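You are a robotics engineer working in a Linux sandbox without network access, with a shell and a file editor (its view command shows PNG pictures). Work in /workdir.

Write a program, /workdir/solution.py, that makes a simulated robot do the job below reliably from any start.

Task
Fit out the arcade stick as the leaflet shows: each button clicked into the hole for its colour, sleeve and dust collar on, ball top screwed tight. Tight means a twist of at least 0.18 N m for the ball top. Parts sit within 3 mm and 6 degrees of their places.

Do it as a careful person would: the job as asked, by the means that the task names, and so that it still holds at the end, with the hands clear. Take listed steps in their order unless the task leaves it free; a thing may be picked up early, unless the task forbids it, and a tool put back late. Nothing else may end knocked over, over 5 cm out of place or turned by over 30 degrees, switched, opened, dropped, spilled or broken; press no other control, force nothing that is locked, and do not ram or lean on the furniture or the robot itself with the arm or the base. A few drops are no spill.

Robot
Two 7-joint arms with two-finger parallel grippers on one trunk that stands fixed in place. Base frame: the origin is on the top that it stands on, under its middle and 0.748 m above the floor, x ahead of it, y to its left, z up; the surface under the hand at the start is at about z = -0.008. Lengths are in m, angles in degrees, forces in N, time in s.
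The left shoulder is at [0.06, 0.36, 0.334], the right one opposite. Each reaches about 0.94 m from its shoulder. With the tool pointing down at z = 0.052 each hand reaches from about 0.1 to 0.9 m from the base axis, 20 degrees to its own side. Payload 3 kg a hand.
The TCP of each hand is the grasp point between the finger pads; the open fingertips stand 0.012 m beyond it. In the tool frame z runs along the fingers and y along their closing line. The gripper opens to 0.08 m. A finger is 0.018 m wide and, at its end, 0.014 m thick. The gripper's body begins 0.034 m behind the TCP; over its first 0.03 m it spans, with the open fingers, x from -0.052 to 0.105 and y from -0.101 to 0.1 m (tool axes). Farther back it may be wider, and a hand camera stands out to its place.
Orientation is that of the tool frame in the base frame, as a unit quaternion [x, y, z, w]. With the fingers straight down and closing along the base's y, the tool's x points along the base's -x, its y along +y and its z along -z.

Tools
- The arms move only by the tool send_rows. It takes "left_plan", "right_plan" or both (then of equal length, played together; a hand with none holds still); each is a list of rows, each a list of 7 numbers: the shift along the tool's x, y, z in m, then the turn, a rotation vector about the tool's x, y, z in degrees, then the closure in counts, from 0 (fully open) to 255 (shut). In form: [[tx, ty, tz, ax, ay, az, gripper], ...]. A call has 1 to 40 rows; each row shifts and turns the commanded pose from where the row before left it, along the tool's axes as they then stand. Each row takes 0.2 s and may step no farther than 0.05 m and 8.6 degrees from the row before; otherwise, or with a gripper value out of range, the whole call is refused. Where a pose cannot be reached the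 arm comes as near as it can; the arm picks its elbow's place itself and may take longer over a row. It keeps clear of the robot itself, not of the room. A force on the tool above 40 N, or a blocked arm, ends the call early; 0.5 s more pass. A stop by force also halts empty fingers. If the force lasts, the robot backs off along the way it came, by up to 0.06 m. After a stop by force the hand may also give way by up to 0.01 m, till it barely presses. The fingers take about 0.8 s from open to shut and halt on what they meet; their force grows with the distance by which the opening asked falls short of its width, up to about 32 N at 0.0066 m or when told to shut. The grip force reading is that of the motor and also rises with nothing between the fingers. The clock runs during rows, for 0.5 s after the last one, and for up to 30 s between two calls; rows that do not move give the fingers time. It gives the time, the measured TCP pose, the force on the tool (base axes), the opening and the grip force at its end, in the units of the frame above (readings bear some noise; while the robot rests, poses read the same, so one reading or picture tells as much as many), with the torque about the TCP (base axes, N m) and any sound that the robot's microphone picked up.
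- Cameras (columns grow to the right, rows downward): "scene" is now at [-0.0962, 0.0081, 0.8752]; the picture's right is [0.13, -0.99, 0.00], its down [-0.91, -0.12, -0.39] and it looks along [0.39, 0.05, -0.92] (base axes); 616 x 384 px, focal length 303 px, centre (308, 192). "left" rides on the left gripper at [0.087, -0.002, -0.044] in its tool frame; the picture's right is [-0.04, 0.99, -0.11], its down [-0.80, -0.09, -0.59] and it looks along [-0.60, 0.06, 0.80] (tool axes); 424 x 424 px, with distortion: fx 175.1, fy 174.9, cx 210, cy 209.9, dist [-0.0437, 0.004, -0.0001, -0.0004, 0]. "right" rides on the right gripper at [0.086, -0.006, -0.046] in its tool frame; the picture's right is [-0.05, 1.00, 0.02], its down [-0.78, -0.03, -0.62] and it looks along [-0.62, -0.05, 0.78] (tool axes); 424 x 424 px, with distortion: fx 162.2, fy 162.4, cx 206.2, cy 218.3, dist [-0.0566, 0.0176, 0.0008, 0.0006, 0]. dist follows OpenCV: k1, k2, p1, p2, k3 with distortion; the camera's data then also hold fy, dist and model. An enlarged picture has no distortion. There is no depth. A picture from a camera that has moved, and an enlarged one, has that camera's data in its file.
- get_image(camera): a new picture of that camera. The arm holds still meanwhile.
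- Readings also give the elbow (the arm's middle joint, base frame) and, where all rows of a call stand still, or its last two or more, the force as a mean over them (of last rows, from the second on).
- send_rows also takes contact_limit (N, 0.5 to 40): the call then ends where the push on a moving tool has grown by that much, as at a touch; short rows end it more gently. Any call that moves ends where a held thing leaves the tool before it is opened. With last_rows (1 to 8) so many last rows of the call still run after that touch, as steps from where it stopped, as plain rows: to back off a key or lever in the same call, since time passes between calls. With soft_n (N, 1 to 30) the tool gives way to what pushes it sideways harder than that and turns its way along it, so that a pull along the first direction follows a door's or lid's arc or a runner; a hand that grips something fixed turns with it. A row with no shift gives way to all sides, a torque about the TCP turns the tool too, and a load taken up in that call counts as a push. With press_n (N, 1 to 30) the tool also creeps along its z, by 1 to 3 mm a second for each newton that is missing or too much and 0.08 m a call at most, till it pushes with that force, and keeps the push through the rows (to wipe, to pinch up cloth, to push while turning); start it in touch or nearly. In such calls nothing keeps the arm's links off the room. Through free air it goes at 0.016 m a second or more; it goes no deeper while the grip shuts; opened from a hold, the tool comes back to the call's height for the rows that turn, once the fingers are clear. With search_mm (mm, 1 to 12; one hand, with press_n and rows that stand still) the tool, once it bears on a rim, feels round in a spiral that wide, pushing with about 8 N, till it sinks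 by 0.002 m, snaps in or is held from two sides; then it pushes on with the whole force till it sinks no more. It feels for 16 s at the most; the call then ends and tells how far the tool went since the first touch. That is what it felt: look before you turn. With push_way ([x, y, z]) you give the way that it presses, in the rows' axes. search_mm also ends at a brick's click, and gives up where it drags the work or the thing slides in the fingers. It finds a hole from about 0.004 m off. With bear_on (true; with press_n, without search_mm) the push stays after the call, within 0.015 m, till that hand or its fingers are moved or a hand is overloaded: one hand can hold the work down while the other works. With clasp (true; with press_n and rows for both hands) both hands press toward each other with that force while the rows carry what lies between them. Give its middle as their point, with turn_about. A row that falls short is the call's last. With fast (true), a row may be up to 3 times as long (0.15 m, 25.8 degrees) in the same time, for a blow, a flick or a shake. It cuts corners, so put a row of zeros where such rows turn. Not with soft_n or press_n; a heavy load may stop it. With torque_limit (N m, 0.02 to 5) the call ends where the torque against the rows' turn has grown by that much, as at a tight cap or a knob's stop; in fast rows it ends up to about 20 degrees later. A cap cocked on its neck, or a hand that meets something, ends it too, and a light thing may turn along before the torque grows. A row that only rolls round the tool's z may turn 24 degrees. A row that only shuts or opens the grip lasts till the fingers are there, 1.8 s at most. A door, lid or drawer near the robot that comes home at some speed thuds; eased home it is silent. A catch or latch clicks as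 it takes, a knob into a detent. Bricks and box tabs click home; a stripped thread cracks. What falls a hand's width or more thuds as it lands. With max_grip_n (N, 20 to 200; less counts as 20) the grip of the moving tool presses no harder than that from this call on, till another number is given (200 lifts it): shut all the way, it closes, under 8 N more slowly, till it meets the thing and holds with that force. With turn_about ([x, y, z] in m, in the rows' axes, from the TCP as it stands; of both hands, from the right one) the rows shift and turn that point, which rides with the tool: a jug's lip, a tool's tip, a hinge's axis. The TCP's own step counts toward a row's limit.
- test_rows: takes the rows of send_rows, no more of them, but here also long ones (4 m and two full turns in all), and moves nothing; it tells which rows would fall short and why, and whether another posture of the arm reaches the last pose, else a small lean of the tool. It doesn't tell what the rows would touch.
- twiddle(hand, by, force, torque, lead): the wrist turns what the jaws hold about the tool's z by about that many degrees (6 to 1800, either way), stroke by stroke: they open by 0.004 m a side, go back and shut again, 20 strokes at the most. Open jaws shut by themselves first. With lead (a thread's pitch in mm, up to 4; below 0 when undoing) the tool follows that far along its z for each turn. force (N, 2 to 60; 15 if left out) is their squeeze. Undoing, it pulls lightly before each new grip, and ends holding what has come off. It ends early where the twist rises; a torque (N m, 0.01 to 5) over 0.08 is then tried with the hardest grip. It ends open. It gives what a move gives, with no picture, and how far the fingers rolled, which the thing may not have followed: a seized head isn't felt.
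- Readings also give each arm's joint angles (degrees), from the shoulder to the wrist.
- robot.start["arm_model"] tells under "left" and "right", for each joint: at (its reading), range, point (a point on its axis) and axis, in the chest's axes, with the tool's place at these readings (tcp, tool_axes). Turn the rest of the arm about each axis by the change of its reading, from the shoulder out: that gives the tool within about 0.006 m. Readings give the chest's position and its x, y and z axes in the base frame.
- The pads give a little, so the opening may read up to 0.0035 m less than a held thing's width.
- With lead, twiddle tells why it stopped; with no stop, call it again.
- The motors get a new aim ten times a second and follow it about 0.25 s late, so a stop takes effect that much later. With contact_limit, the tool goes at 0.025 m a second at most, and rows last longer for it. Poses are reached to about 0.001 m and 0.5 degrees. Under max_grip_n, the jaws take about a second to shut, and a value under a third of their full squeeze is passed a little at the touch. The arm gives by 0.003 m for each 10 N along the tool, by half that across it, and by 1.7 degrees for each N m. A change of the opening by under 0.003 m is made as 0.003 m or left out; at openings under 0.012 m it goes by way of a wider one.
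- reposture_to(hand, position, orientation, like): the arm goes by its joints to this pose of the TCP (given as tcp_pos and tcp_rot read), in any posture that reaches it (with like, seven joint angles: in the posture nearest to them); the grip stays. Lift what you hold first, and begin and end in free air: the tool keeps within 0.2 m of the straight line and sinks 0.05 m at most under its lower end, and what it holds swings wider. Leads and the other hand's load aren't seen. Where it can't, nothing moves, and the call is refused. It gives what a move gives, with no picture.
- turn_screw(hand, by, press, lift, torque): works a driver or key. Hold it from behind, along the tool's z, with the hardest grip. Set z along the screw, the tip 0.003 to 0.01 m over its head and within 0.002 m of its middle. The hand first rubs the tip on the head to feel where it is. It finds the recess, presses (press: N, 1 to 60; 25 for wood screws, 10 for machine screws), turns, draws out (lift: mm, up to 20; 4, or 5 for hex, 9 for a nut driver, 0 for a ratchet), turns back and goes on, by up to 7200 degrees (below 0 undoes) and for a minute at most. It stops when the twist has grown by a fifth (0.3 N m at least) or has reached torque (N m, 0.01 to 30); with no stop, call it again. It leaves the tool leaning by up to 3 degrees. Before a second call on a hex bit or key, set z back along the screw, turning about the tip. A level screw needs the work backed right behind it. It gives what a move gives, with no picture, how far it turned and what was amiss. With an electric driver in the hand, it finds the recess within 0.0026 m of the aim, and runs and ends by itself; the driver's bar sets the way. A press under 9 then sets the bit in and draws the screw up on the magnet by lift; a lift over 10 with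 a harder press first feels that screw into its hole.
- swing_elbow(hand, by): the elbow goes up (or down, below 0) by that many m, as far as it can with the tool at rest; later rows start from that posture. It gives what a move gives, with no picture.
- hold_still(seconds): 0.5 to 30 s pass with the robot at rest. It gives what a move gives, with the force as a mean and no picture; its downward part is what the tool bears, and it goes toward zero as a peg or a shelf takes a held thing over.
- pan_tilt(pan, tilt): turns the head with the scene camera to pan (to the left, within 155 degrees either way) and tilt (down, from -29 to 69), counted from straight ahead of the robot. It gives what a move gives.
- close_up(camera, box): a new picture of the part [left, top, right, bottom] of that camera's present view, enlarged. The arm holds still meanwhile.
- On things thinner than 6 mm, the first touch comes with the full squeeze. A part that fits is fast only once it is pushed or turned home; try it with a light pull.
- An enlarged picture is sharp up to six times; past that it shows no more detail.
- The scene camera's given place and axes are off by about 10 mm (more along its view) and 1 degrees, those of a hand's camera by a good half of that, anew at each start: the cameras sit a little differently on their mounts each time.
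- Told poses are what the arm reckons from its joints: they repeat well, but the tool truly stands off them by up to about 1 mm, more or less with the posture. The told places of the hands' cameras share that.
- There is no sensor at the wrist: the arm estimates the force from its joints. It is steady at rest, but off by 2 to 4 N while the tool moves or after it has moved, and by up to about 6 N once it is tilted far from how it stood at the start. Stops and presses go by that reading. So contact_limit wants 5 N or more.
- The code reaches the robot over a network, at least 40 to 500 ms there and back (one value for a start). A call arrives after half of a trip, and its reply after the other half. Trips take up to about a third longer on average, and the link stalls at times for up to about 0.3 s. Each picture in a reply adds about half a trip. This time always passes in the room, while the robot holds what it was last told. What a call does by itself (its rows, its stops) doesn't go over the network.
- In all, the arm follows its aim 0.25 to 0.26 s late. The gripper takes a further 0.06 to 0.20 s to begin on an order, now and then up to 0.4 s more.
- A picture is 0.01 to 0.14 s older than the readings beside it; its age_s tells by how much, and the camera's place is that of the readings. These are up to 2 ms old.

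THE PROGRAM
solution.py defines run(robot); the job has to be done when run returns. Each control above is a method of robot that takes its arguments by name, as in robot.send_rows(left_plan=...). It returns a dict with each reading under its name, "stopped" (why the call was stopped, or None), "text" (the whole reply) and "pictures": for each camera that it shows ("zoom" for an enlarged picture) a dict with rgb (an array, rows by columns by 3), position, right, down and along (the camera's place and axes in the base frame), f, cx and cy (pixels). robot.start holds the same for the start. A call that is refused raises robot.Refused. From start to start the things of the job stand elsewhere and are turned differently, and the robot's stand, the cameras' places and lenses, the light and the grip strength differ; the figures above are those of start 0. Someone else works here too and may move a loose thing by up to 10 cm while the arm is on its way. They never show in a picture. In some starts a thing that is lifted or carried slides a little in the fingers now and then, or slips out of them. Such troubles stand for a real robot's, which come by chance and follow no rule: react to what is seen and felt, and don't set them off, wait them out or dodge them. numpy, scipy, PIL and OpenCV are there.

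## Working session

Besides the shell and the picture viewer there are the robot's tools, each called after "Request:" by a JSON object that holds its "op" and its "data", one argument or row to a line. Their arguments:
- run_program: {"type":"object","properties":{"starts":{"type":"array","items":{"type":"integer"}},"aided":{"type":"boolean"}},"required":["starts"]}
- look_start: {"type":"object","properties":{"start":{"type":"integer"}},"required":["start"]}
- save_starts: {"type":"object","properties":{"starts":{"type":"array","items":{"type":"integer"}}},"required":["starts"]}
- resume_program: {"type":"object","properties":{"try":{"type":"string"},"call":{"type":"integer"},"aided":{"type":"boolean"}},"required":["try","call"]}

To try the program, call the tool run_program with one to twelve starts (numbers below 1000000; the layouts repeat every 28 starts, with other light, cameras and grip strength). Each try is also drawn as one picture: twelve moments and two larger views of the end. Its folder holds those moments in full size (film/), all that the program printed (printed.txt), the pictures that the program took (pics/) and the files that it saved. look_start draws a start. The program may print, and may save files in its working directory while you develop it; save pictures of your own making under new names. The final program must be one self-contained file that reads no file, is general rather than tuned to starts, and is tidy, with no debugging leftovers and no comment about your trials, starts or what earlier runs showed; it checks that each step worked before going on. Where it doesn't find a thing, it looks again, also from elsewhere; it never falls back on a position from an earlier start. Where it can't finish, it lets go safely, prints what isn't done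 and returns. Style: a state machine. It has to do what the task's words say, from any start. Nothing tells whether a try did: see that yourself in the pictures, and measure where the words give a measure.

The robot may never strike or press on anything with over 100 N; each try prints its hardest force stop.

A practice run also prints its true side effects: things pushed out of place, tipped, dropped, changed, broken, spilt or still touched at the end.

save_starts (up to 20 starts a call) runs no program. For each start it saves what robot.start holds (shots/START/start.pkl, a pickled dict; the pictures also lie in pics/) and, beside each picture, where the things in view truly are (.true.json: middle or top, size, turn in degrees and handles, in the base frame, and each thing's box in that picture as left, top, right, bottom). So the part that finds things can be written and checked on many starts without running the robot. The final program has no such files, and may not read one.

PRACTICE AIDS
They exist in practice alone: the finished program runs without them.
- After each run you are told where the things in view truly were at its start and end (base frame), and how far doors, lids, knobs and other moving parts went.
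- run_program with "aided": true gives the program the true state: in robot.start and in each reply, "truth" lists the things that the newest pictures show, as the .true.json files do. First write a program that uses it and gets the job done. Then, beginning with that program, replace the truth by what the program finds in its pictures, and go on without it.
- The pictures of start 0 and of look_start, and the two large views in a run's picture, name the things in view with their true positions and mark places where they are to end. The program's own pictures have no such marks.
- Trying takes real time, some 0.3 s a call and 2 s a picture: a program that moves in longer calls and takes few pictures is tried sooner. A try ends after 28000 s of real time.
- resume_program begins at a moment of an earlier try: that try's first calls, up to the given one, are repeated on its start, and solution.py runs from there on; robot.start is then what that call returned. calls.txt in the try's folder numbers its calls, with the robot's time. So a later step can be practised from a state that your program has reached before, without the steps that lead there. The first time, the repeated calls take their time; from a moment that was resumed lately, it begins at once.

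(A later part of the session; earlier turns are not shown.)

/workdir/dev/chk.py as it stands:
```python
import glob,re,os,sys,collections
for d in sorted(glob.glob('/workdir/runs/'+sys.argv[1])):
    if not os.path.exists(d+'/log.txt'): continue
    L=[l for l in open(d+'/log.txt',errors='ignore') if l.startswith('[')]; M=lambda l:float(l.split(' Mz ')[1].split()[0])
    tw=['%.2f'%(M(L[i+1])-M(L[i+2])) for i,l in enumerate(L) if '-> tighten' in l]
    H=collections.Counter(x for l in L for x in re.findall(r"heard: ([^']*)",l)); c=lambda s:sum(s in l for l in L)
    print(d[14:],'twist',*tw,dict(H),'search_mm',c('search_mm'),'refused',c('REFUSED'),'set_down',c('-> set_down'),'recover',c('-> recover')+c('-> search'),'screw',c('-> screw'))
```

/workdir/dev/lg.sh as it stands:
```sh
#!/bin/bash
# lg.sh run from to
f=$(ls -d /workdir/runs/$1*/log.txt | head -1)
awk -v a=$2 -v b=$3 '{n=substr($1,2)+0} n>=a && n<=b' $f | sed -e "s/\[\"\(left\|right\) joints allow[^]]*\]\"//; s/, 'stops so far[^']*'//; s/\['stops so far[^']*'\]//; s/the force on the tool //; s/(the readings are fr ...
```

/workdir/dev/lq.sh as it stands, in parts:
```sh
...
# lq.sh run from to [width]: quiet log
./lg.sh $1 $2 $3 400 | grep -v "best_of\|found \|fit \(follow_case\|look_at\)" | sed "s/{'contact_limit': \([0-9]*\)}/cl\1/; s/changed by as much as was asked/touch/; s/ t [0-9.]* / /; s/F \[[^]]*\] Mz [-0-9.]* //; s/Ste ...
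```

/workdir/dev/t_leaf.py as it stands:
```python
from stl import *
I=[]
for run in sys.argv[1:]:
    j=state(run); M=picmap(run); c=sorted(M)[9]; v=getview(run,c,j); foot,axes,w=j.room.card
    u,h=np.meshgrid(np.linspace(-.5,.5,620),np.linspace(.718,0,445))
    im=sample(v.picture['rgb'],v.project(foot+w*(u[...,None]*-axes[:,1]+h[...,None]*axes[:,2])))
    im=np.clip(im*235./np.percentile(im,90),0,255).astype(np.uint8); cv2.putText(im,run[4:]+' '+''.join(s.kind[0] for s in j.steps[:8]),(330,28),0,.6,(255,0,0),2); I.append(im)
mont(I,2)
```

Request:
{"op": "run_program", "data": {
  "starts": [698316,313681,832270,778259,291172,311874,439567,96993,206390,245788,931798,119015],
  "aided": true
}}

```text
start 698316: the program ran to its end; ended at 737 s after 528 calls; force stops 0; side effects: none; picture: runs/050_start698316/film.png
truly, at the start (base frame, m): arcade stick case middle [0.328, 0.083, 0.033], turned -93.0 degrees; dust collar middle [0.516, -0.161, -0.001], turned -18.0 degrees; blue arcade button middle [0.29, 0.429, 0.007], turned -145.0 degrees; yellow arcade button middle [0.364, -0.151, 0.007], turned -143.0 degrees; red arcade button middle [0.339, 0.298, 0.007], turned 34.0 degrees; green arcade button middle [0.449, 0.211, 0.007], turned 2.0 degrees; red arcade button middle [0.073, -0.141, 0.007], turned -17.0 degrees; green arcade button middle [0.155, 0.002, 0.007], turned 171.0 degrees; blue arcade button middle [0.295, -0.149, 0.007], turned 61.0 degrees; yellow arcade button middle [0.463, 0.107, 0.007], turned 107.0 degrees; ball top middle [0.414, -0.206, 0.009], turned 138.0 degrees; arcade stick leaflet middle [0.612, 0.093, 0.123], turned -91.0 degrees; second window handle middle [0.816, -0.11, 0.53], turned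 to 0.0 degrees (shut 0.0, open 90.0); dust filter middle [0.416, -0.282, -0.002], turned -91.0 degrees
truly, at the end (base frame, m): arcade stick case middle [0.328, 0.083, 0.033], turned -93.0 degrees; shaft sleeve middle [0.333, 0.166, 0.053], turned 154.0 degrees; dust collar middle [0.334, 0.166, 0.046], turned -14.0 degrees; blue arcade button middle [0.315, 0.016, 0.036], turned -38.0 degrees; yellow arcade button middle [0.302, -0.02, 0.036], turned -109.0 degrees; red arcade button middle [0.354, 0.008, 0.036], turned 33.0 degrees; green arcade button middle [0.342, -0.027, 0.036], turned -3.0 degrees; red arcade button middle [0.307, 0.091, 0.036], turned -2.0 degrees; green arcade button middle [0.317, 0.053, 0.036], turned 163.0 degrees; blue arcade button middle [0.346, 0.084, 0.036], turned 116.0 degrees; yellow arcade button middle [0.356, 0.046, 0.036], turned -173.0 degrees; ball top middle [0.333, 0.166, 0.081], turned 44.0 degrees
truly, parts that move: second window handle turns from 0 (shut) to 90 (open) degrees: 0 at the start, 0 to 0 on the way, 0 at the end
left [] real 648 s cpu 51

start 313681: the program ran to its end; ended at 771 s after 560 calls; force stops 0; side effects: none; picture: runs/050_start313681/film.png
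truly, at the start (base frame, m): arcade stick case middle [0.287, 0.102, 0.034], turned -91.0 degrees; dust collar middle [0.446, 0.19, -0.002], turned 108.0 degrees; yellow arcade button middle [0.283, -0.183, 0.006], turned -65.0 degrees; green arcade button middle [0.427, -0.008, 0.006], turned -1.0 degrees; red arcade button middle [0.448, 0.114, 0.006], turned 66.0 degrees; blue arcade button middle [0.479, -0.106, 0.006], turned -20.0 degrees; red arcade button middle [0.339, 0.349, 0.006], turned -144.0 degrees; blue arcade button middle [0.129, 0.105, 0.006], turned -28.0 degrees; yellow arcade button middle [0.09, 0.021, 0.006], turned -127.0 degrees; green arcade button middle [0.354, -0.164, 0.006], turned -54.0 degrees; ball top middle [0.166, 0.235, 0.009], turned -9.0 degrees; arcade stick leaflet middle [0.593, 0.206, 0.117], turned -89.0 degrees; white fan middle [0.422, -0.327, 0.0], turned -109.0 degrees; dust filter middle [0.394, -0.246, -0.003], turned -68.0 degrees; speed knob middle [0.433, -0.401, 0.001], turned 49.0 degrees; cooling stand leaflet middle [0.597, -0.568, 0.117], turned -91.0 degrees
truly, at the end (base frame, m): arcade stick case middle [0.287, 0.102, 0.034], turned -91.0 degrees; shaft sleeve middle [0.288, 0.189, 0.055], turned 117.0 degrees; dust collar middle [0.287, 0.189, 0.048], turned 113.0 degrees; yellow arcade button middle [0.306, 0.104, 0.037], turned -34.0 degrees; green arcade button middle [0.318, 0.065, 0.037], turned -51.0 degrees; red arcade button middle [0.317, 0.026, 0.037], turned 111.0 degrees; blue arcade button middle [0.306, -0.011, 0.037], turned -22.0 degrees; red arcade button middle [0.264, 0.11, 0.037], turned 129.0 degrees; blue arcade button middle [0.277, 0.071, 0.037], turned -3.0 degrees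; yellow arcade button middle [0.276, 0.031, 0.037], turned -159.0 degrees; green arcade button middle [0.265, -0.006, 0.037], turned -120.0 degrees; ball top middle [0.288, 0.189, 0.084], turned -9.0 degrees
truly, parts that move: second window sash turns from 0 (shut) to 80 (open) degrees: 0 at the start, 0 to 0 on the way, 0 at the end
left [] real 696 s cpu 57

start 832270: the program ran to its end; ended at 1065 s after 626 calls; force stops 0; side effects: none; picture: runs/050_start832270/film.png
truly, at the start (base frame, m): arcade stick case middle [0.223, 0.149, 0.038], turned -179.0 degrees; dust collar middle [0.439, -0.133, 0.001], turned -21.0 degrees; yellow arcade button middle [0.256, 0.307, 0.009], turned -165.0 degrees; blue arcade button middle [0.522, -0.06, 0.009], turned 117.0 degrees; green arcade button middle [0.407, 0.043, 0.009], turned 115.0 degrees; red arcade button middle [0.284, -0.056, 0.009], turned -111.0 degrees; green arcade button middle [0.242, -0.007, 0.009], turned -161.0 degrees; red arcade button middle [0.438, 0.228, 0.009], turned -166.0 degrees; yellow arcade button middle [0.375, 0.337, 0.009], turned 50.0 degrees; blue arcade button middle [0.378, -0.139, 0.009], turned 127.0 degrees; ball top middle [0.186, 0.32, 0.012], turned -16.0 degrees; arcade stick leaflet middle [0.562, 0.246, 0.121], turned -89.0 degrees
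truly, at the end (base frame, m): arcade stick case middle [0.223, 0.149, 0.038], turned -179.0 degrees; shaft sleeve middle [0.313, 0.151, 0.059], turned -107.0 degrees; dust collar middle [0.313, 0.151, 0.052], turned -17.0 degrees; yellow arcade button middle [0.15, 0.158, 0.041], turned 174.0 degrees; blue arcade button middle [0.186, 0.116, 0.041], turned 82.0 degrees; green arcade button middle [0.146, 0.115, 0.041], turned 116.0 degrees; red arcade button middle [0.191, 0.159, 0.041], turned -138.0 degrees; green arcade button middle [0.23, 0.173, 0.041], turned 159.0 degrees; red arcade button middle [0.107, 0.125, 0.041], turned -138.0 degrees; yellow arcade button middle [0.226, 0.13, 0.041], turned 51.0 degrees; blue arcade button middle [0.111, 0.168, 0.041], turned 42.0 degrees; ball top middle [0.313, 0.151, 0.089], turned -104.0 degrees
left [] real 860 s cpu 56

start 778259: the program ran to its end; ended at 1112 s after 583 calls; force stops 0; side effects: none; picture: runs/050_start778259/film.png
truly, at the start (base frame, m): arcade stick case middle [0.297, 0.015, 0.036], turned -89.0 degrees; shaft sleeve middle [0.47, -0.045, 0.007], turned -11.0 degrees; dust collar middle [0.52, -0.114, 0.0], turned -179.0 degrees; red arcade button middle [0.459, 0.136, 0.008], turned 75.0 degrees; blue arcade button middle [0.113, -0.018, 0.008], turned -91.0 degrees; green arcade button middle [0.175, 0.225, 0.008], turned -12.0 degrees; yellow arcade button middle [0.331, -0.197, 0.008], turned 45.0 degrees; green arcade button middle [0.39, -0.154, 0.008], turned -42.0 degrees; yellow arcade button middle [0.494, -0.247, 0.008], turned 155.0 degrees; red arcade button middle [0.17, 0.078, 0.008], turned -80.0 degrees; blue arcade button middle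 [0.432, -0.049, 0.008], turned 99.0 degrees; ball top middle [0.432, 0.041, 0.011], turned -156.0 degrees; arcade stick leaflet middle [0.603, 0.138, 0.125], turned -89.0 degrees; dust filter middle [0.4, -0.334, -0.001], turned -89.0 degrees; white fan middle [0.433, -0.423, 0.002], turned -112.0 degrees; dust filter middle [0.318, -0.332, -0.001], turned -95.0 degrees
truly, at the end (base frame, m): arcade stick case middle [0.297, 0.015, 0.036], turned -89.0 degrees; shaft sleeve middle [0.295, 0.101, 0.056], turned -9.0 degrees; dust collar middle [0.295, 0.101, 0.049], turned -148.0 degrees; red arcade button middle [0.288, -0.056, 0.039], turned 115.0 degrees; blue arcade button middle [0.278, -0.094, 0.039], turned -99.0 degrees; green arcade button middle [0.33, -0.06, 0.039], turned 64.0 degrees; yellow arcade button middle [0.32, -0.098, 0.039], turned 40.0 degrees; green arcade button middle [0.274, 0.021, 0.039], turned -35.0 degrees; yellow arcade button middle [0.288, -0.017, 0.039], turned 180.0 degrees; red arcade button middle [0.315, 0.017, 0.039], turned -139.0 degrees; blue arcade button middle [0.329, -0.021, 0.039], turned -166.0 degrees; ball top middle [0.295, 0.101, 0.085], turned 103.0 degrees; second window handle middle [0.794, -0.155, 0.531], turned to 0.0 degrees (shut 0.0, open 90.0)
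truly, parts that move: second window handle turns from 0 (shut) to 90 (open) degrees: 0 at the start, 0 to 0 on the way, 0 at the end
[451] carry: row 7 : the held thing left the tool
left [] real 899 s cpu 54

start 291172: the program ran to its end; ended at 1117 s after 623 calls; force stops 0; side effects: none; picture: runs/050_start291172/film.png
truly, at the start (base frame, m): arcade stick case middle [0.261, 0.182, 0.036], turned -96.0 degrees; dust collar middle [0.323, -0.047, -0.002], turned -154.0 degrees; blue arcade button middle [0.196, -0.118, 0.006], turned -100.0 degrees; yellow arcade button middle [0.245, -0.143, 0.006], turned -38.0 degrees; red arcade button middle [0.336, 0.422, 0.006], turned -64.0 degrees; green arcade button middle [0.066, 0.173, 0.006], turned -55.0 degrees; red arcade button middle [0.528, -0.144, 0.006], turned -119.0 degrees; green arcade button middle [0.406, 0.325, 0.006], turned 104.0 degrees; blue arcade button middle [0.216, -0.052, 0.006], turned -68.0 degrees; yellow arcade button middle [0.401, 0.072, 0.006], turned 177.0 degrees; ball top middle [0.43, -0.033, 0.009], turned 144.0 degrees; arcade stick leaflet middle [0.563, 0.325, 0.124], turned -87.0 degrees; dust filter middle [0.403, -0.217, -0.004], turned -90.0 degrees; white fan middle [0.429, -0.304, -0.001], turned -81.0 degrees; dust filter middle [0.311, -0.216, -0.004], turned -77.0 degrees
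truly, at the end (base frame, m): arcade stick case middle [0.261, 0.182, 0.036], turned -96.0 degrees; shaft sleeve middle [0.27, 0.274, 0.058], turned -168.0 degrees; dust collar middle [0.271, 0.274, 0.05], turned -129.0 degrees; blue arcade button middle [0.243, 0.109, 0.039], turned -145.0 degrees; yellow arcade button middle [0.228, 0.07, 0.039], turned -29.0 degrees; red arcade button middle [0.238, 0.192, 0.039], turned -30.0 degrees; green arcade button middle [0.247, 0.15, 0.039], turned 46.0 degrees; red arcade button middle [0.286, 0.099, 0.039], turned -62.0 degrees; green arcade button middle [0.271, 0.061, 0.039], turned 103.0 degrees; blue arcade button middle [0.281, 0.182, 0.039], turned -70.0 degrees; yellow arcade button middle [0.291, 0.141, 0.039], turned 126.0 degrees; ball top middle [0.27, 0.274, 0.088], turned 164.0 degrees; second window handle middle [0.777, -0.018, 0.529], turned to 0.0 degrees (shut 0.0, open 90.0)
truly, parts that move: second window handle turns from 0 (shut) to 90 (open) degrees: 0 at the start, 0 to 0 on the way, 0 at the end
left [] real 917 s cpu 66

start 311874: the program ran to its end; ended at 1072 s after 608 calls; force stops 0; side effects: none; picture: runs/050_start311874/film.png
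truly, at the start (base frame, m): arcade stick case middle [0.261, 0.071, 0.042], turned -90.0 degrees; shaft sleeve middle [0.153, -0.193, 0.011], turned 68.0 degrees; dust collar middle [0.311, -0.235, 0.003], turned 133.0 degrees; yellow arcade button middle [0.392, 0.217, 0.011], turned 84.0 degrees; blue arcade button middle [0.175, 0.308, 0.011], turned -42.0 degrees; green arcade button middle [0.119, 0.176, 0.011], turned -144.0 degrees; red arcade button middle [0.383, -0.235, 0.011], turned 81.0 degrees; green arcade button middle [0.079, 0.067, 0.011], turned -92.0 degrees; red arcade button middle [-0.017, -0.132, 0.011], turned -46.0 degrees; yellow arcade button middle [0.124, 0.015, 0.011], turned -103.0 degrees; blue arcade button middle [0.214, 0.264, 0.011], turned -134.0 degrees; ball top middle [0.12, -0.149, 0.014], turned -91.0 degrees; arcade stick leaflet middle [0.541, 0.302, 0.126], turned -88.0 degrees; dust filter middle [0.392, -0.299, 0.001], turned -94.0 degrees; white fan middle [0.453, -0.378, 0.004], turned -100.0 degrees; thumb nut middle [0.45, -0.434, 0.003], turned 133.0 degrees
truly, at the end (base frame, m): arcade stick case middle [0.261, 0.072, 0.042], turned -90.0 degrees; shaft sleeve middle [0.262, 0.165, 0.064], turned 43.0 degrees; dust collar middle [0.262, 0.165, 0.056], turned 98.0 degrees; yellow arcade button middle [0.281, 0.074, 0.045], turned 146.0 degrees; blue arcade button middle [0.239, -0.045, 0.045], turned -21.0 degrees; green arcade button middle [0.295, -0.01, 0.045], turned -69.0 degrees; red arcade button middle [0.284, -0.051, 0.045], turned 81.0 degrees; green arcade button middle [0.237, 0.079, 0.045], turned -140.0 degrees; red arcade button middle [0.251, 0.038, 0.045], turned -64.0 degrees; yellow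 arcade button middle [0.251, -0.005, 0.045], turned 148.0 degrees; blue arcade button middle [0.295, 0.032, 0.045], turned -149.0 degrees; ball top middle [0.261, 0.165, 0.095], turned -47.0 degrees
truly, parts that move: second window sash turns from 0 (shut) to 80 (open) degrees: 0 at the start, 0 to 0 on the way, 0 at the end
[193] grasp: the fingers didn't get the yellow button
left [] real 917 s cpu 115

start 439567: the program ran to its end; ended at 1309 s after 689 calls; force stops 0; side effects: none; picture: runs/050_start439567/film.png
truly, at the start (base frame, m): arcade stick case middle [0.231, 0.572, 0.038], turned 1.0 degrees; shaft sleeve middle [0.059, 0.223, 0.007], turned 74.0 degrees; dust collar middle [0.489, 0.419, 0.0], turned -33.0 degrees; green arcade button middle [0.115, 0.115, 0.008], turned -94.0 degrees; red arcade button middle [0.485, 0.247, 0.008], turned 2.0 degrees; yellow arcade button middle [0.339, 0.233, 0.008], turned 173.0 degrees; blue arcade button middle [0.456, 0.059, 0.008], turned -104.0 degrees; yellow arcade button middle [0.354, 0.031, 0.008], turned 2.0 degrees; blue arcade button middle [0.417, 0.357, 0.008], turned 36.0 degrees; green arcade button middle [0.492, 0.578, 0.008], turned -54.0 degrees; red arcade button middle [0.246, 0.262, 0.008], turned -172.0 degrees; ball top middle [0.432, 0.298, 0.011], turned -108.0 degrees; dust filter middle [0.406, -0.067, -0.002], turned -112.0 degrees; dust filter middle [0.324, -0.047, -0.002], turned -119.0 degrees; second window handle middle [0.81, 0.074, 0.53], turned to 0.0 degrees (shut 0.0, open 90.0); white fan middle [0.415, -0.166, 0.001], turned -48.0 degrees
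truly, at the end (base frame, m): arcade stick case middle [0.23, 0.572, 0.038], turned 0.0 degrees; shaft sleeve middle [0.138, 0.572, 0.06], turned 168.0 degrees; dust collar middle [0.138, 0.571, 0.052], turned -43.0 degrees; green arcade button middle [0.305, 0.563, 0.041], turned -79.0 degrees; red arcade button middle [0.268, 0.606, 0.041], turned -4.0 degrees; yellow arcade button middle [0.223, 0.548, 0.041], turned -121.0 degrees; blue arcade button middle [0.35, 0.595, 0.041], turned -102.0 degrees; yellow arcade button middle [0.31, 0.607, 0.041], turned -79.0 degrees; blue arcade button middle [0.263, 0.562, 0.041], turned 85.0 degrees; green arcade button middle [0.228, 0.592, 0.041], turned -9.0 degrees; red arcade button middle [0.345, 0.551, 0.041], turned -126.0 degrees; ball top middle [0.138, 0.572, 0.09], turned -107.0 degrees
truly, parts that move: second window handle turns from 0 (shut) to 90 (open) degrees: 0 at the start, 0 to 0 on the way, 0 at the end
[54] grasp: the fingers didn't get the blue button
[506] catch_thread: the thread hasn't caught
left [] real 1111 s cpu 124

start 96993: the program ran to its end; ended at 896 s after 596 calls; force stops 0; side effects: none; picture: runs/050_start96993/film.png
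truly, at the start (base frame, m): arcade stick case middle [0.329, 0.148, 0.04], turned 105.0 degrees; dust collar middle [0.518, -0.045, 0.005], turned 42.0 degrees; red arcade button middle [0.53, -0.149, 0.013], turned 164.0 degrees; yellow arcade button middle [0.219, -0.232, 0.013], turned 80.0 degrees; green arcade button middle [0.263, 0.384, 0.013], turned -141.0 degrees; blue arcade button middle [0.141, 0.038, 0.013], turned 165.0 degrees; green arcade button middle [0.36, -0.127, 0.013], turned -108.0 degrees; blue arcade button middle [0.16, 0.213, 0.013], turned 125.0 degrees; red arcade button middle [0.432, -0.081, 0.013], turned -17.0 degrees; yellow arcade button middle [0.068, -0.156, 0.013], turned -2.0 degrees; ball top middle [0.365, 0.367, 0.015], turned -26.0 degrees; arcade stick leaflet middle [0.598, 0.236, 0.128], turned -87.0 degrees; dust filter middle [0.433, -0.263, 0.004], turned -107.0 degrees; white fan middle [0.46, -0.358, 0.007], turned -75.0 degrees; dust filter middle [0.346, -0.265, 0.004], turned -83.0 degrees; thumb nut middle [0.464, -0.422, 0.006], turned 71.0 degrees
truly, at the end (base frame, m): arcade stick case middle [0.329, 0.147, 0.04], turned 105.0 degrees; shaft sleeve middle [0.35, 0.067, 0.059], turned 120.0 degrees; dust collar middle [0.35, 0.068, 0.052], turned 37.0 degrees; red arcade button middle [0.312, 0.14, 0.042], turned 130.0 degrees; yellow arcade button middle [0.322, 0.252, 0.042], turned 10.0 degrees; green arcade button middle [0.281, 0.209, 0.042], turned 163.0 degrees; blue arcade button middle [0.282, 0.246, 0.042], turned 164.0 degrees; green arcade button middle [0.352, 0.146, 0.042], turned -32.0 degrees; blue arcade button middle [0.33, 0.178, 0.042], turned -160.0 degrees; red arcade button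 middle [0.321, 0.215, 0.042], turned -27.0 degrees; yellow arcade button middle [0.291, 0.173, 0.042], turned 22.0 degrees; ball top middle [0.35, 0.067, 0.086], turned -123.0 degrees
left [] real 803 s cpu 61

start 206390: the program ran to its end; ended at 909 s after 582 calls; force stops 0; side effects: none; picture: runs/050_start206390/film.png
truly, at the start (base frame, m): arcade stick case middle [0.26, 0.082, 0.035], turned 177.0 degrees; dust collar middle [0.386, -0.13, -0.001], turned 33.0 degrees; red arcade button middle [0.503, -0.131, 0.007], turned -146.0 degrees; blue arcade button middle [0.133, -0.162, 0.007], turned -117.0 degrees; green arcade button middle [0.078, -0.209, 0.007], turned -130.0 degrees; yellow arcade button middle [0.235, 0.264, 0.007], turned -14.0 degrees; green arcade button middle [0.325, -0.064, 0.007], turned -40.0 degrees; yellow arcade button middle [0.154, 0.223, 0.007], turned 166.0 degrees; red arcade button middle [0.334, -0.172, 0.007], turned -94.0 degrees; blue arcade button middle [0.32, -0.218, 0.007], turned -144.0 degrees; ball top middle [0.432, 0.319, 0.01], turned 98.0 degrees; arcade stick leaflet middle [0.576, 0.177, 0.118], turned -93.0 degrees; dust filter middle [0.364, -0.348, -0.003], turned -98.0 degrees; white fan middle [0.386, -0.445, 0.001], turned -50.0 degrees; speed knob middle [0.424, -0.508, 0.002], turned 83.0 degrees
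truly, at the end (base frame, m): arcade stick case middle [0.26, 0.081, 0.035], turned 176.0 degrees; shaft sleeve middle [0.348, 0.076, 0.056], turned -36.0 degrees; dust collar middle [0.347, 0.076, 0.049], turned 33.0 degrees; red arcade button middle [0.26, 0.062, 0.038], turned 127.0 degrees; blue arcade button middle [0.151, 0.109, 0.038], turned -96.0 degrees; green arcade button middle [0.268, 0.104, 0.038], turned -171.0 degrees; yellow arcade button middle [0.143, 0.068, 0.038], turned -42.0 degrees; green arcade button middle [0.181, 0.054, 0.038], turned 29.0 degrees; yellow arcade button middle [0.228, 0.093, 0.038], turned 39.0 degrees; red arcade button middle [0.188, 0.096, 0.038], turned 175.0 degrees; blue arcade button middle [0.221, 0.052, 0.038], turned 143.0 degrees; ball top middle [0.348, 0.076, 0.085], turned -76.0 degrees; second window handle middle [0.745, -0.163, 0.53], turned to 0.0 degrees (shut 0.0, open 90.0); second window sash middle [0.818, -0.267, 0.743], turned to 0.0 degrees (shut 0.0, open 80.0)
truly, parts that move: second window sash turns from 0 (shut) to 80 (open) degrees: 0 at the start, 0 to 0 on the way, 0 at the end; second window handle turns from 0 (shut) to 90 (open) degrees: 0 at the start, 0 to 0 on the way, 0 at the end
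left [] real 779 s cpu 57

start 245788: the program ran to its end; ended at 978 s after 662 calls; force stops 0; side effects: none; picture: runs/050_start245788/film.png
truly, at the start (base frame, m): arcade stick case middle [0.324, 0.223, 0.035], turned -94.0 degrees; dust collar middle [0.489, 0.26, -0.004], turned -114.0 degrees; red arcade button middle [0.261, 0.003, 0.005], turned 1.0 degrees; blue arcade button middle [0.344, 0.465, 0.005], turned -126.0 degrees; green arcade button middle [0.16, -0.023, 0.005], turned 21.0 degrees; yellow arcade button middle [0.409, 0.44, 0.005], turned -25.0 degrees; green arcade button middle [0.486, 0.04, 0.005], turned -55.0 degrees; yellow arcade button middle [0.082, 0.079, 0.005], turned -79.0 degrees; red arcade button middle [0.476, 0.185, 0.005], turned 180.0 degrees; blue arcade button middle [0.171, 0.262, 0.005], turned -21.0 degrees; ball top middle [0.451, 0.112, 0.008], turned -20.0 degrees; arcade stick leaflet middle [0.641, 0.372, 0.114], turned -92.0 degrees; dust filter middle [0.403, -0.12, -0.005], turned -56.0 degrees
truly, at the end (base frame, m): arcade stick case middle [0.324, 0.223, 0.035], turned -94.0 degrees; shaft sleeve middle [0.331, 0.316, 0.057], turned 19.0 degrees; dust collar middle [0.331, 0.317, 0.049], turned -114.0 degrees; red arcade button middle [0.344, 0.224, 0.038], turned 33.0 degrees; blue arcade button middle [0.355, 0.182, 0.038], turned -146.0 degrees; green arcade button middle [0.301, 0.233, 0.038], turned -33.0 degrees; yellow arcade button middle [0.311, 0.19, 0.038], turned -32.0 degrees; green arcade button middle [0.352, 0.14, 0.038], turned -125.0 degrees; yellow arcade button middle [0.337, 0.101, 0.038], turned -78.0 degrees; red arcade button middle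 [0.308, 0.148, 0.038], turned -164.0 degrees; blue arcade button middle [0.294, 0.109, 0.038], turned 37.0 degrees; ball top middle [0.331, 0.316, 0.087], turned -140.0 degrees; second window handle middle [0.802, 0.063, 0.527], turned to 0.0 degrees (shut 0.0, open 90.0)
truly, parts that move: second window sash turns from 0 (shut) to 80 (open) degrees: 0 at the start, 0 to 0 on the way, 0 at the end; second window handle turns from 0 (shut) to 90 (open) degrees: 0 at the start, 0 to 0 on the way, 0 at the end
[465] grasp: the fingers didn't get the sleeve
left [] real 827 s cpu 84

start 931798: the program ran to its end; ended at 961 s after 616 calls; force stops 0; side effects: none; picture: runs/050_start931798/film.png
truly, at the start (base frame, m): arcade stick case middle [0.324, 0.034, 0.043], turned -95.0 degrees; shaft sleeve middle [0.071, -0.221, 0.013], turned -31.0 degrees; dust collar middle [0.503, 0.101, 0.006], turned -115.0 degrees; green arcade button middle [0.252, 0.286, 0.014], turned -172.0 degrees; red arcade button middle [0.381, -0.247, 0.014], turned -116.0 degrees; yellow arcade button middle [0.487, -0.013, 0.014], turned 104.0 degrees; blue arcade button middle [0.173, -0.115, 0.014], turned -77.0 degrees; yellow arcade button middle [0.209, 0.177, 0.014], turned -25.0 degrees; blue arcade button middle [0.265, -0.188, 0.014], turned 83.0 degrees; green arcade button middle [0.396, 0.278, 0.014], turned 42.0 degrees; red arcade button middle [0.501, -0.083, 0.014], turned 169.0 degrees; ball top middle [0.409, -0.191, 0.017], turned 26.0 degrees; arcade stick leaflet middle [0.659, 0.169, 0.127], turned -97.0 degrees; dust filter middle [0.395, -0.332, 0.004], turned -72.0 degrees
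truly, at the end (base frame, m): arcade stick case middle [0.363, -0.006, 0.043], turned -95.0 degrees; shaft sleeve middle [0.371, 0.082, 0.064], turned -49.0 degrees; dust collar middle [0.371, 0.081, 0.056], turned -121.0 degrees; green arcade button middle [0.346, -0.078, 0.046], turned -84.0 degrees; red arcade button middle [0.331, -0.116, 0.046], turned -166.0 degrees; yellow arcade button middle [0.388, -0.088, 0.046], turned 9.0 degrees; blue arcade button middle [0.35, -0.038, 0.046], turned -80.0 degrees; yellow arcade button middle [0.34, 0.003, 0.046], turned -1.0 degrees; blue arcade button middle [0.373, -0.125, 0.046], turned 84.0 degrees; green arcade button middle [0.382, -0.006, 0.046], turned 72.0 degrees; red arcade button middle [0.392, -0.047, 0.046], turned -111.0 degrees; ball top middle [0.371, 0.083, 0.094], turned -167.0 degrees; second window handle middle [0.791, -0.187, 0.537], turned to 0.0 degrees (shut 0.0, open 90.0)
truly, parts that move: second window handle turns from 0 (shut) to 90 (open) degrees: 0 at the start, 0 to 0 on the way, 0 at the end
[66] calibrate: the views of the case don't agree
left [] real 786 s cpu 51

start 119015: the program ran to its end; ended at 1184 s after 672 calls; force stops 0; side effects: none; picture: runs/050_start119015/film.png
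truly, at the start (base frame, m): arcade stick case middle [0.319, 0.048, 0.033], turned -91.0 degrees; shaft sleeve middle [0.397, -0.177, 0.004], turned 61.0 degrees; dust collar middle [0.592, -0.215, -0.003], turned 122.0 degrees; yellow arcade button middle [0.254, -0.171, 0.005], turned -147.0 degrees; blue arcade button middle [0.175, 0.196, 0.005], turned 93.0 degrees; green arcade button middle [0.163, 0.094, 0.005], turned 17.0 degrees; red arcade button middle [0.313, -0.215, 0.005], turned -94.0 degrees; green arcade button middle [0.442, -0.077, 0.005], turned -25.0 degrees; red arcade button middle [0.445, 0.084, 0.005], turned -136.0 degrees; yellow arcade button middle [0.17, -0.066, 0.005], turned 40.0 degrees; blue arcade button middle [0.365, 0.266, 0.005], turned -73.0 degrees; ball top middle [0.221, -0.231, 0.008], turned -73.0 degrees; arcade stick leaflet middle [0.631, 0.174, 0.122], turned -85.0 degrees; speed knob middle [0.463, -0.462, 0.0], turned 132.0 degrees; white fan middle [0.403, -0.431, -0.001], turned -94.0 degrees; dust filter middle [0.402, -0.334, -0.004], turned -105.0 degrees
truly, at the end (base frame, m): arcade stick case middle [0.318, 0.049, 0.033], turned -91.0 degrees; shaft sleeve middle [0.32, 0.135, 0.053], turned 61.0 degrees; dust collar middle [0.32, 0.134, 0.046], turned 121.0 degrees; yellow arcade button middle [0.337, 0.051, 0.036], turned -135.0 degrees; blue arcade button middle [0.296, -0.058, 0.036], turned 144.0 degrees; green arcade button middle [0.296, 0.056, 0.036], turned -7.0 degrees; red arcade button middle [0.308, 0.018, 0.036], turned -97.0 degrees; green arcade button middle [0.348, -0.027, 0.036], turned -112.0 degrees; red arcade button middle [0.337, -0.064, 0.036], turned -136.0 degrees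; yellow arcade button middle [0.307, -0.021, 0.036], turned 42.0 degrees; blue arcade button middle [0.349, 0.012, 0.036], turned -87.0 degrees; ball top middle [0.32, 0.135, 0.082], turned -17.0 degrees; second window handle middle [0.802, -0.175, 0.528], turned to 0.0 degrees (shut 0.0, open 90.0)
truly, parts that move: second window handle turns from 0 (shut) to 90 (open) degrees: 0 at the start, 0 to 0 on the way, 0 at the end
[437] carry: row 12 : the held thing left the tool
[512] catch_thread: the thread hasn't caught
left [] real 969 s cpu 53
```

```bash
cd /workdir/dev && python3 chk.py '050*' | cut -c10-150; python3 t_leaf.py $(cd ../runs; ls -d 049* 050*) 2>&1 | tail -26 | cut -c1-100; for x in "439567 506" "119015 512"; do set -- $x; ./lg.sh 050_start$1 $(($2-16)) $2 200 | grep -v "STATE\|PRINT" | sed "s/ t [0-9.]* / /; s/{'contact_limit': \([0-9]*\)}/cl\1/; s/ op .*//" | cut -c1-125 | sed -n '1p;2p;6,13p'; done
```

```text
119015 twist 0.13 0.37 {'snap': 8, 'thud': 1} search_mm 2 refused 0 set_down 1 recover 1 screw 1
206390 twist 0.02 0.63 {'snap': 8} search_mm 0 refused 0 set_down 0 recover 0 screw 1
245788 twist 0.41 {'snap': 8} search_mm 1 refused 0 set_down 1 recover 3 screw 1
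291172 twist 0.25 0.46 {'snap': 8} search_mm 0 refused 0 set_down 0 recover 2 screw 1
311874 twist 0.02 0.14 0.38 {'snap': 8} search_mm 0 refused 0 set_down 0 recover 1 screw 1
313681 twist 0.01 0.26 0.41 {'snap': 8} search_mm 0 refused 0 set_down 0 recover 2 screw 1
439567 twist 0.03 0.62 {'snap': 8} search_mm 0 refused 0 set_down 1 recover 1 screw 1
698316 twist 0.35 {'snap': 8} search_mm 1 refused 0 set_down 0 recover 0 screw 1
778259 twist 0.48 {'snap': 8, 'thud': 1} search_mm 0 refused 0 set_down 0 recover 3 screw 1
832270 twist 0.39 {'snap': 8} search_mm 0 refused 0 set_down 1 recover 0 screw 1
931798 twist 0.47 {'snap': 8} search_mm 1 refused 0 set_down 0 recover 0 screw 1
96993 twist 0.24 0.30 {'snap': 8} search_mm 1 refused 0 set_down 0 recover 2 screw 1
[490] stance Step(kind='ball top', hole=None) left cost 5.7 pitch 10 yaw -10 [138. 571.8 101.2]
[491] fit <genexpr> case s 0.72 moved [-0.1 0.4 0. ] 0.03
[493] . send l 5 cl10 [137.6 571.5 106.4] F [-0.1 -1.1 -1.4] Mz 0.07
[494] fit check_grip ball top [138. 571.4 103.9] tilt 0.3 s 1.00 err [ 1. 0.4 -0.1] truetilt 0 moved [ 0.1 -0.6 0.2]
[494] fit check_grip ball top [137.9 571.4 103.9] tilt 0.3 s 1.00 err [ 0.9 0.4 -0.1] truetilt 0 moved [ 0.2 -0.6 0.1]
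[495] . send l 1 cl10 [137.2 572.4 103.6] F [-1.7 -1.2 -1.4] Mz 0.07
[496] . send l 5 cl6 [137.8 572.3 101.2] F [-2.1 -1.3 -2. ] Mz 0.08
[497] . send l 1 [137.8 572.3 101.2] F [-1.8 -1.6 -1.2] Mz 0.07
[498] . send l 5 {'torque_limit': 0.3} [138.2 572.4 101.1] F [-1.4 -0.1 1.8] Mz 0.05
[499] . send l 1 [138.2 572.5 101.1] F [-1.2 0.1 -2.4] Mz 0.04
[496] stance Step(kind='ball top', hole=None) left cost 3.5 pitch -0 yaw -90 [321.8 135.9 93.2]
[497] fit <genexpr> case s 1.00 moved [ 0.7 -2.1 -0. ] 0.31
[499] . send l 5 cl10 [322.2 133.8 97.7] F [ 0.1 -1.2 1.3] Mz 0.15
[500] fit check_grip ball top [320.8 133. 93.4] tilt 0.0 s 1.00 err [-1.2 -2. -0.6] truetilt 0 moved [-0. 0.3 0.8]
[500] fit check_grip ball top [320.9 132.7 93.2] tilt 0.4 s 1.00 err [-1.1 -2.3 -0.8] truetilt 0 moved [-0.4 0.3 1. ]
[501] . send l 1 cl10 [322.2 133.9 95.5] F [ 0.9 -0.8 1. ] Mz 0.13
[502] . send l 5 cl6 [322.2 133.9 92.8] F [ 0.7 -0.8 0.8] Mz 0.2
[503] . send l 4 [321.6 134.7 92.7] F [-1.6 -0.1 2. ] Mz 0.09
[504] . send l 16 {'torque_limit': 0.3} [322. 132.5 92.8] F [1.1 0.1 4.8] Mz -0.05
[505] . send l 1 [321.9 132.5 92.8] F [-0.8 -0.2 1.9] Mz -0.04
```

```bash
cd /workdir/dev; ls; wc -l src/*; cat build.sh
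```

```text
ba.py
ba3.pkl
build.sh
cache
chk.py
debug.py
ed.py
exp
lay.py
lay2.py
lg.sh
lib.py
lq.sh
m0.png
meas.py
mont.py
resume.sh
sim.py
sm.sh
src
stl.py
survey.py
t.png
t1.py
t2.png
t2.py
t3.py
t_ball.py
t_card.py
t_col.py
t_find.py
t_kin.py
t_leaf.py
t_leaf2.py
t_mc.py
t_probe.py
t_ref.py
t_search.py
t_seat.py
t_snap.py
t_tight.py
t_tilt.py
t_top.py
t_vis.py
t_x.py
tile.py
z0.png
    15 src/00_head.py
    46 src/10_maths.py
   115 src/20_kinematics.py
    58 src/30_view.py
   132 src/40_shapes.py
   119 src/50_fit.py
   252 src/55_find.py
    25 src/58_calibrate.py
   119 src/60_room.py
   256 src/65_arm.py
   163 src/70_plan.py
   174 src/75_grips.py
   688 src/80_job.py
  2162 total
#!/bin/bash
# build.sh [debug|extra files...] : cat src/*.py (+ extras) into solution.py
cd /workdir/dev
python - "$@" <<'P'
import glob,sys
s='\n\n\n'.join(open(f).read().strip('\n') for f in sorted(glob.glob('src/*.py')))+'\n'
for x in sys.argv[1:]: s+=open('debug.py' if x=='debug' else x).read()
compile(s,'solution.py','exec');open('../solution.py','w').write(s);print(s.count('\n'),'lines')
P
```

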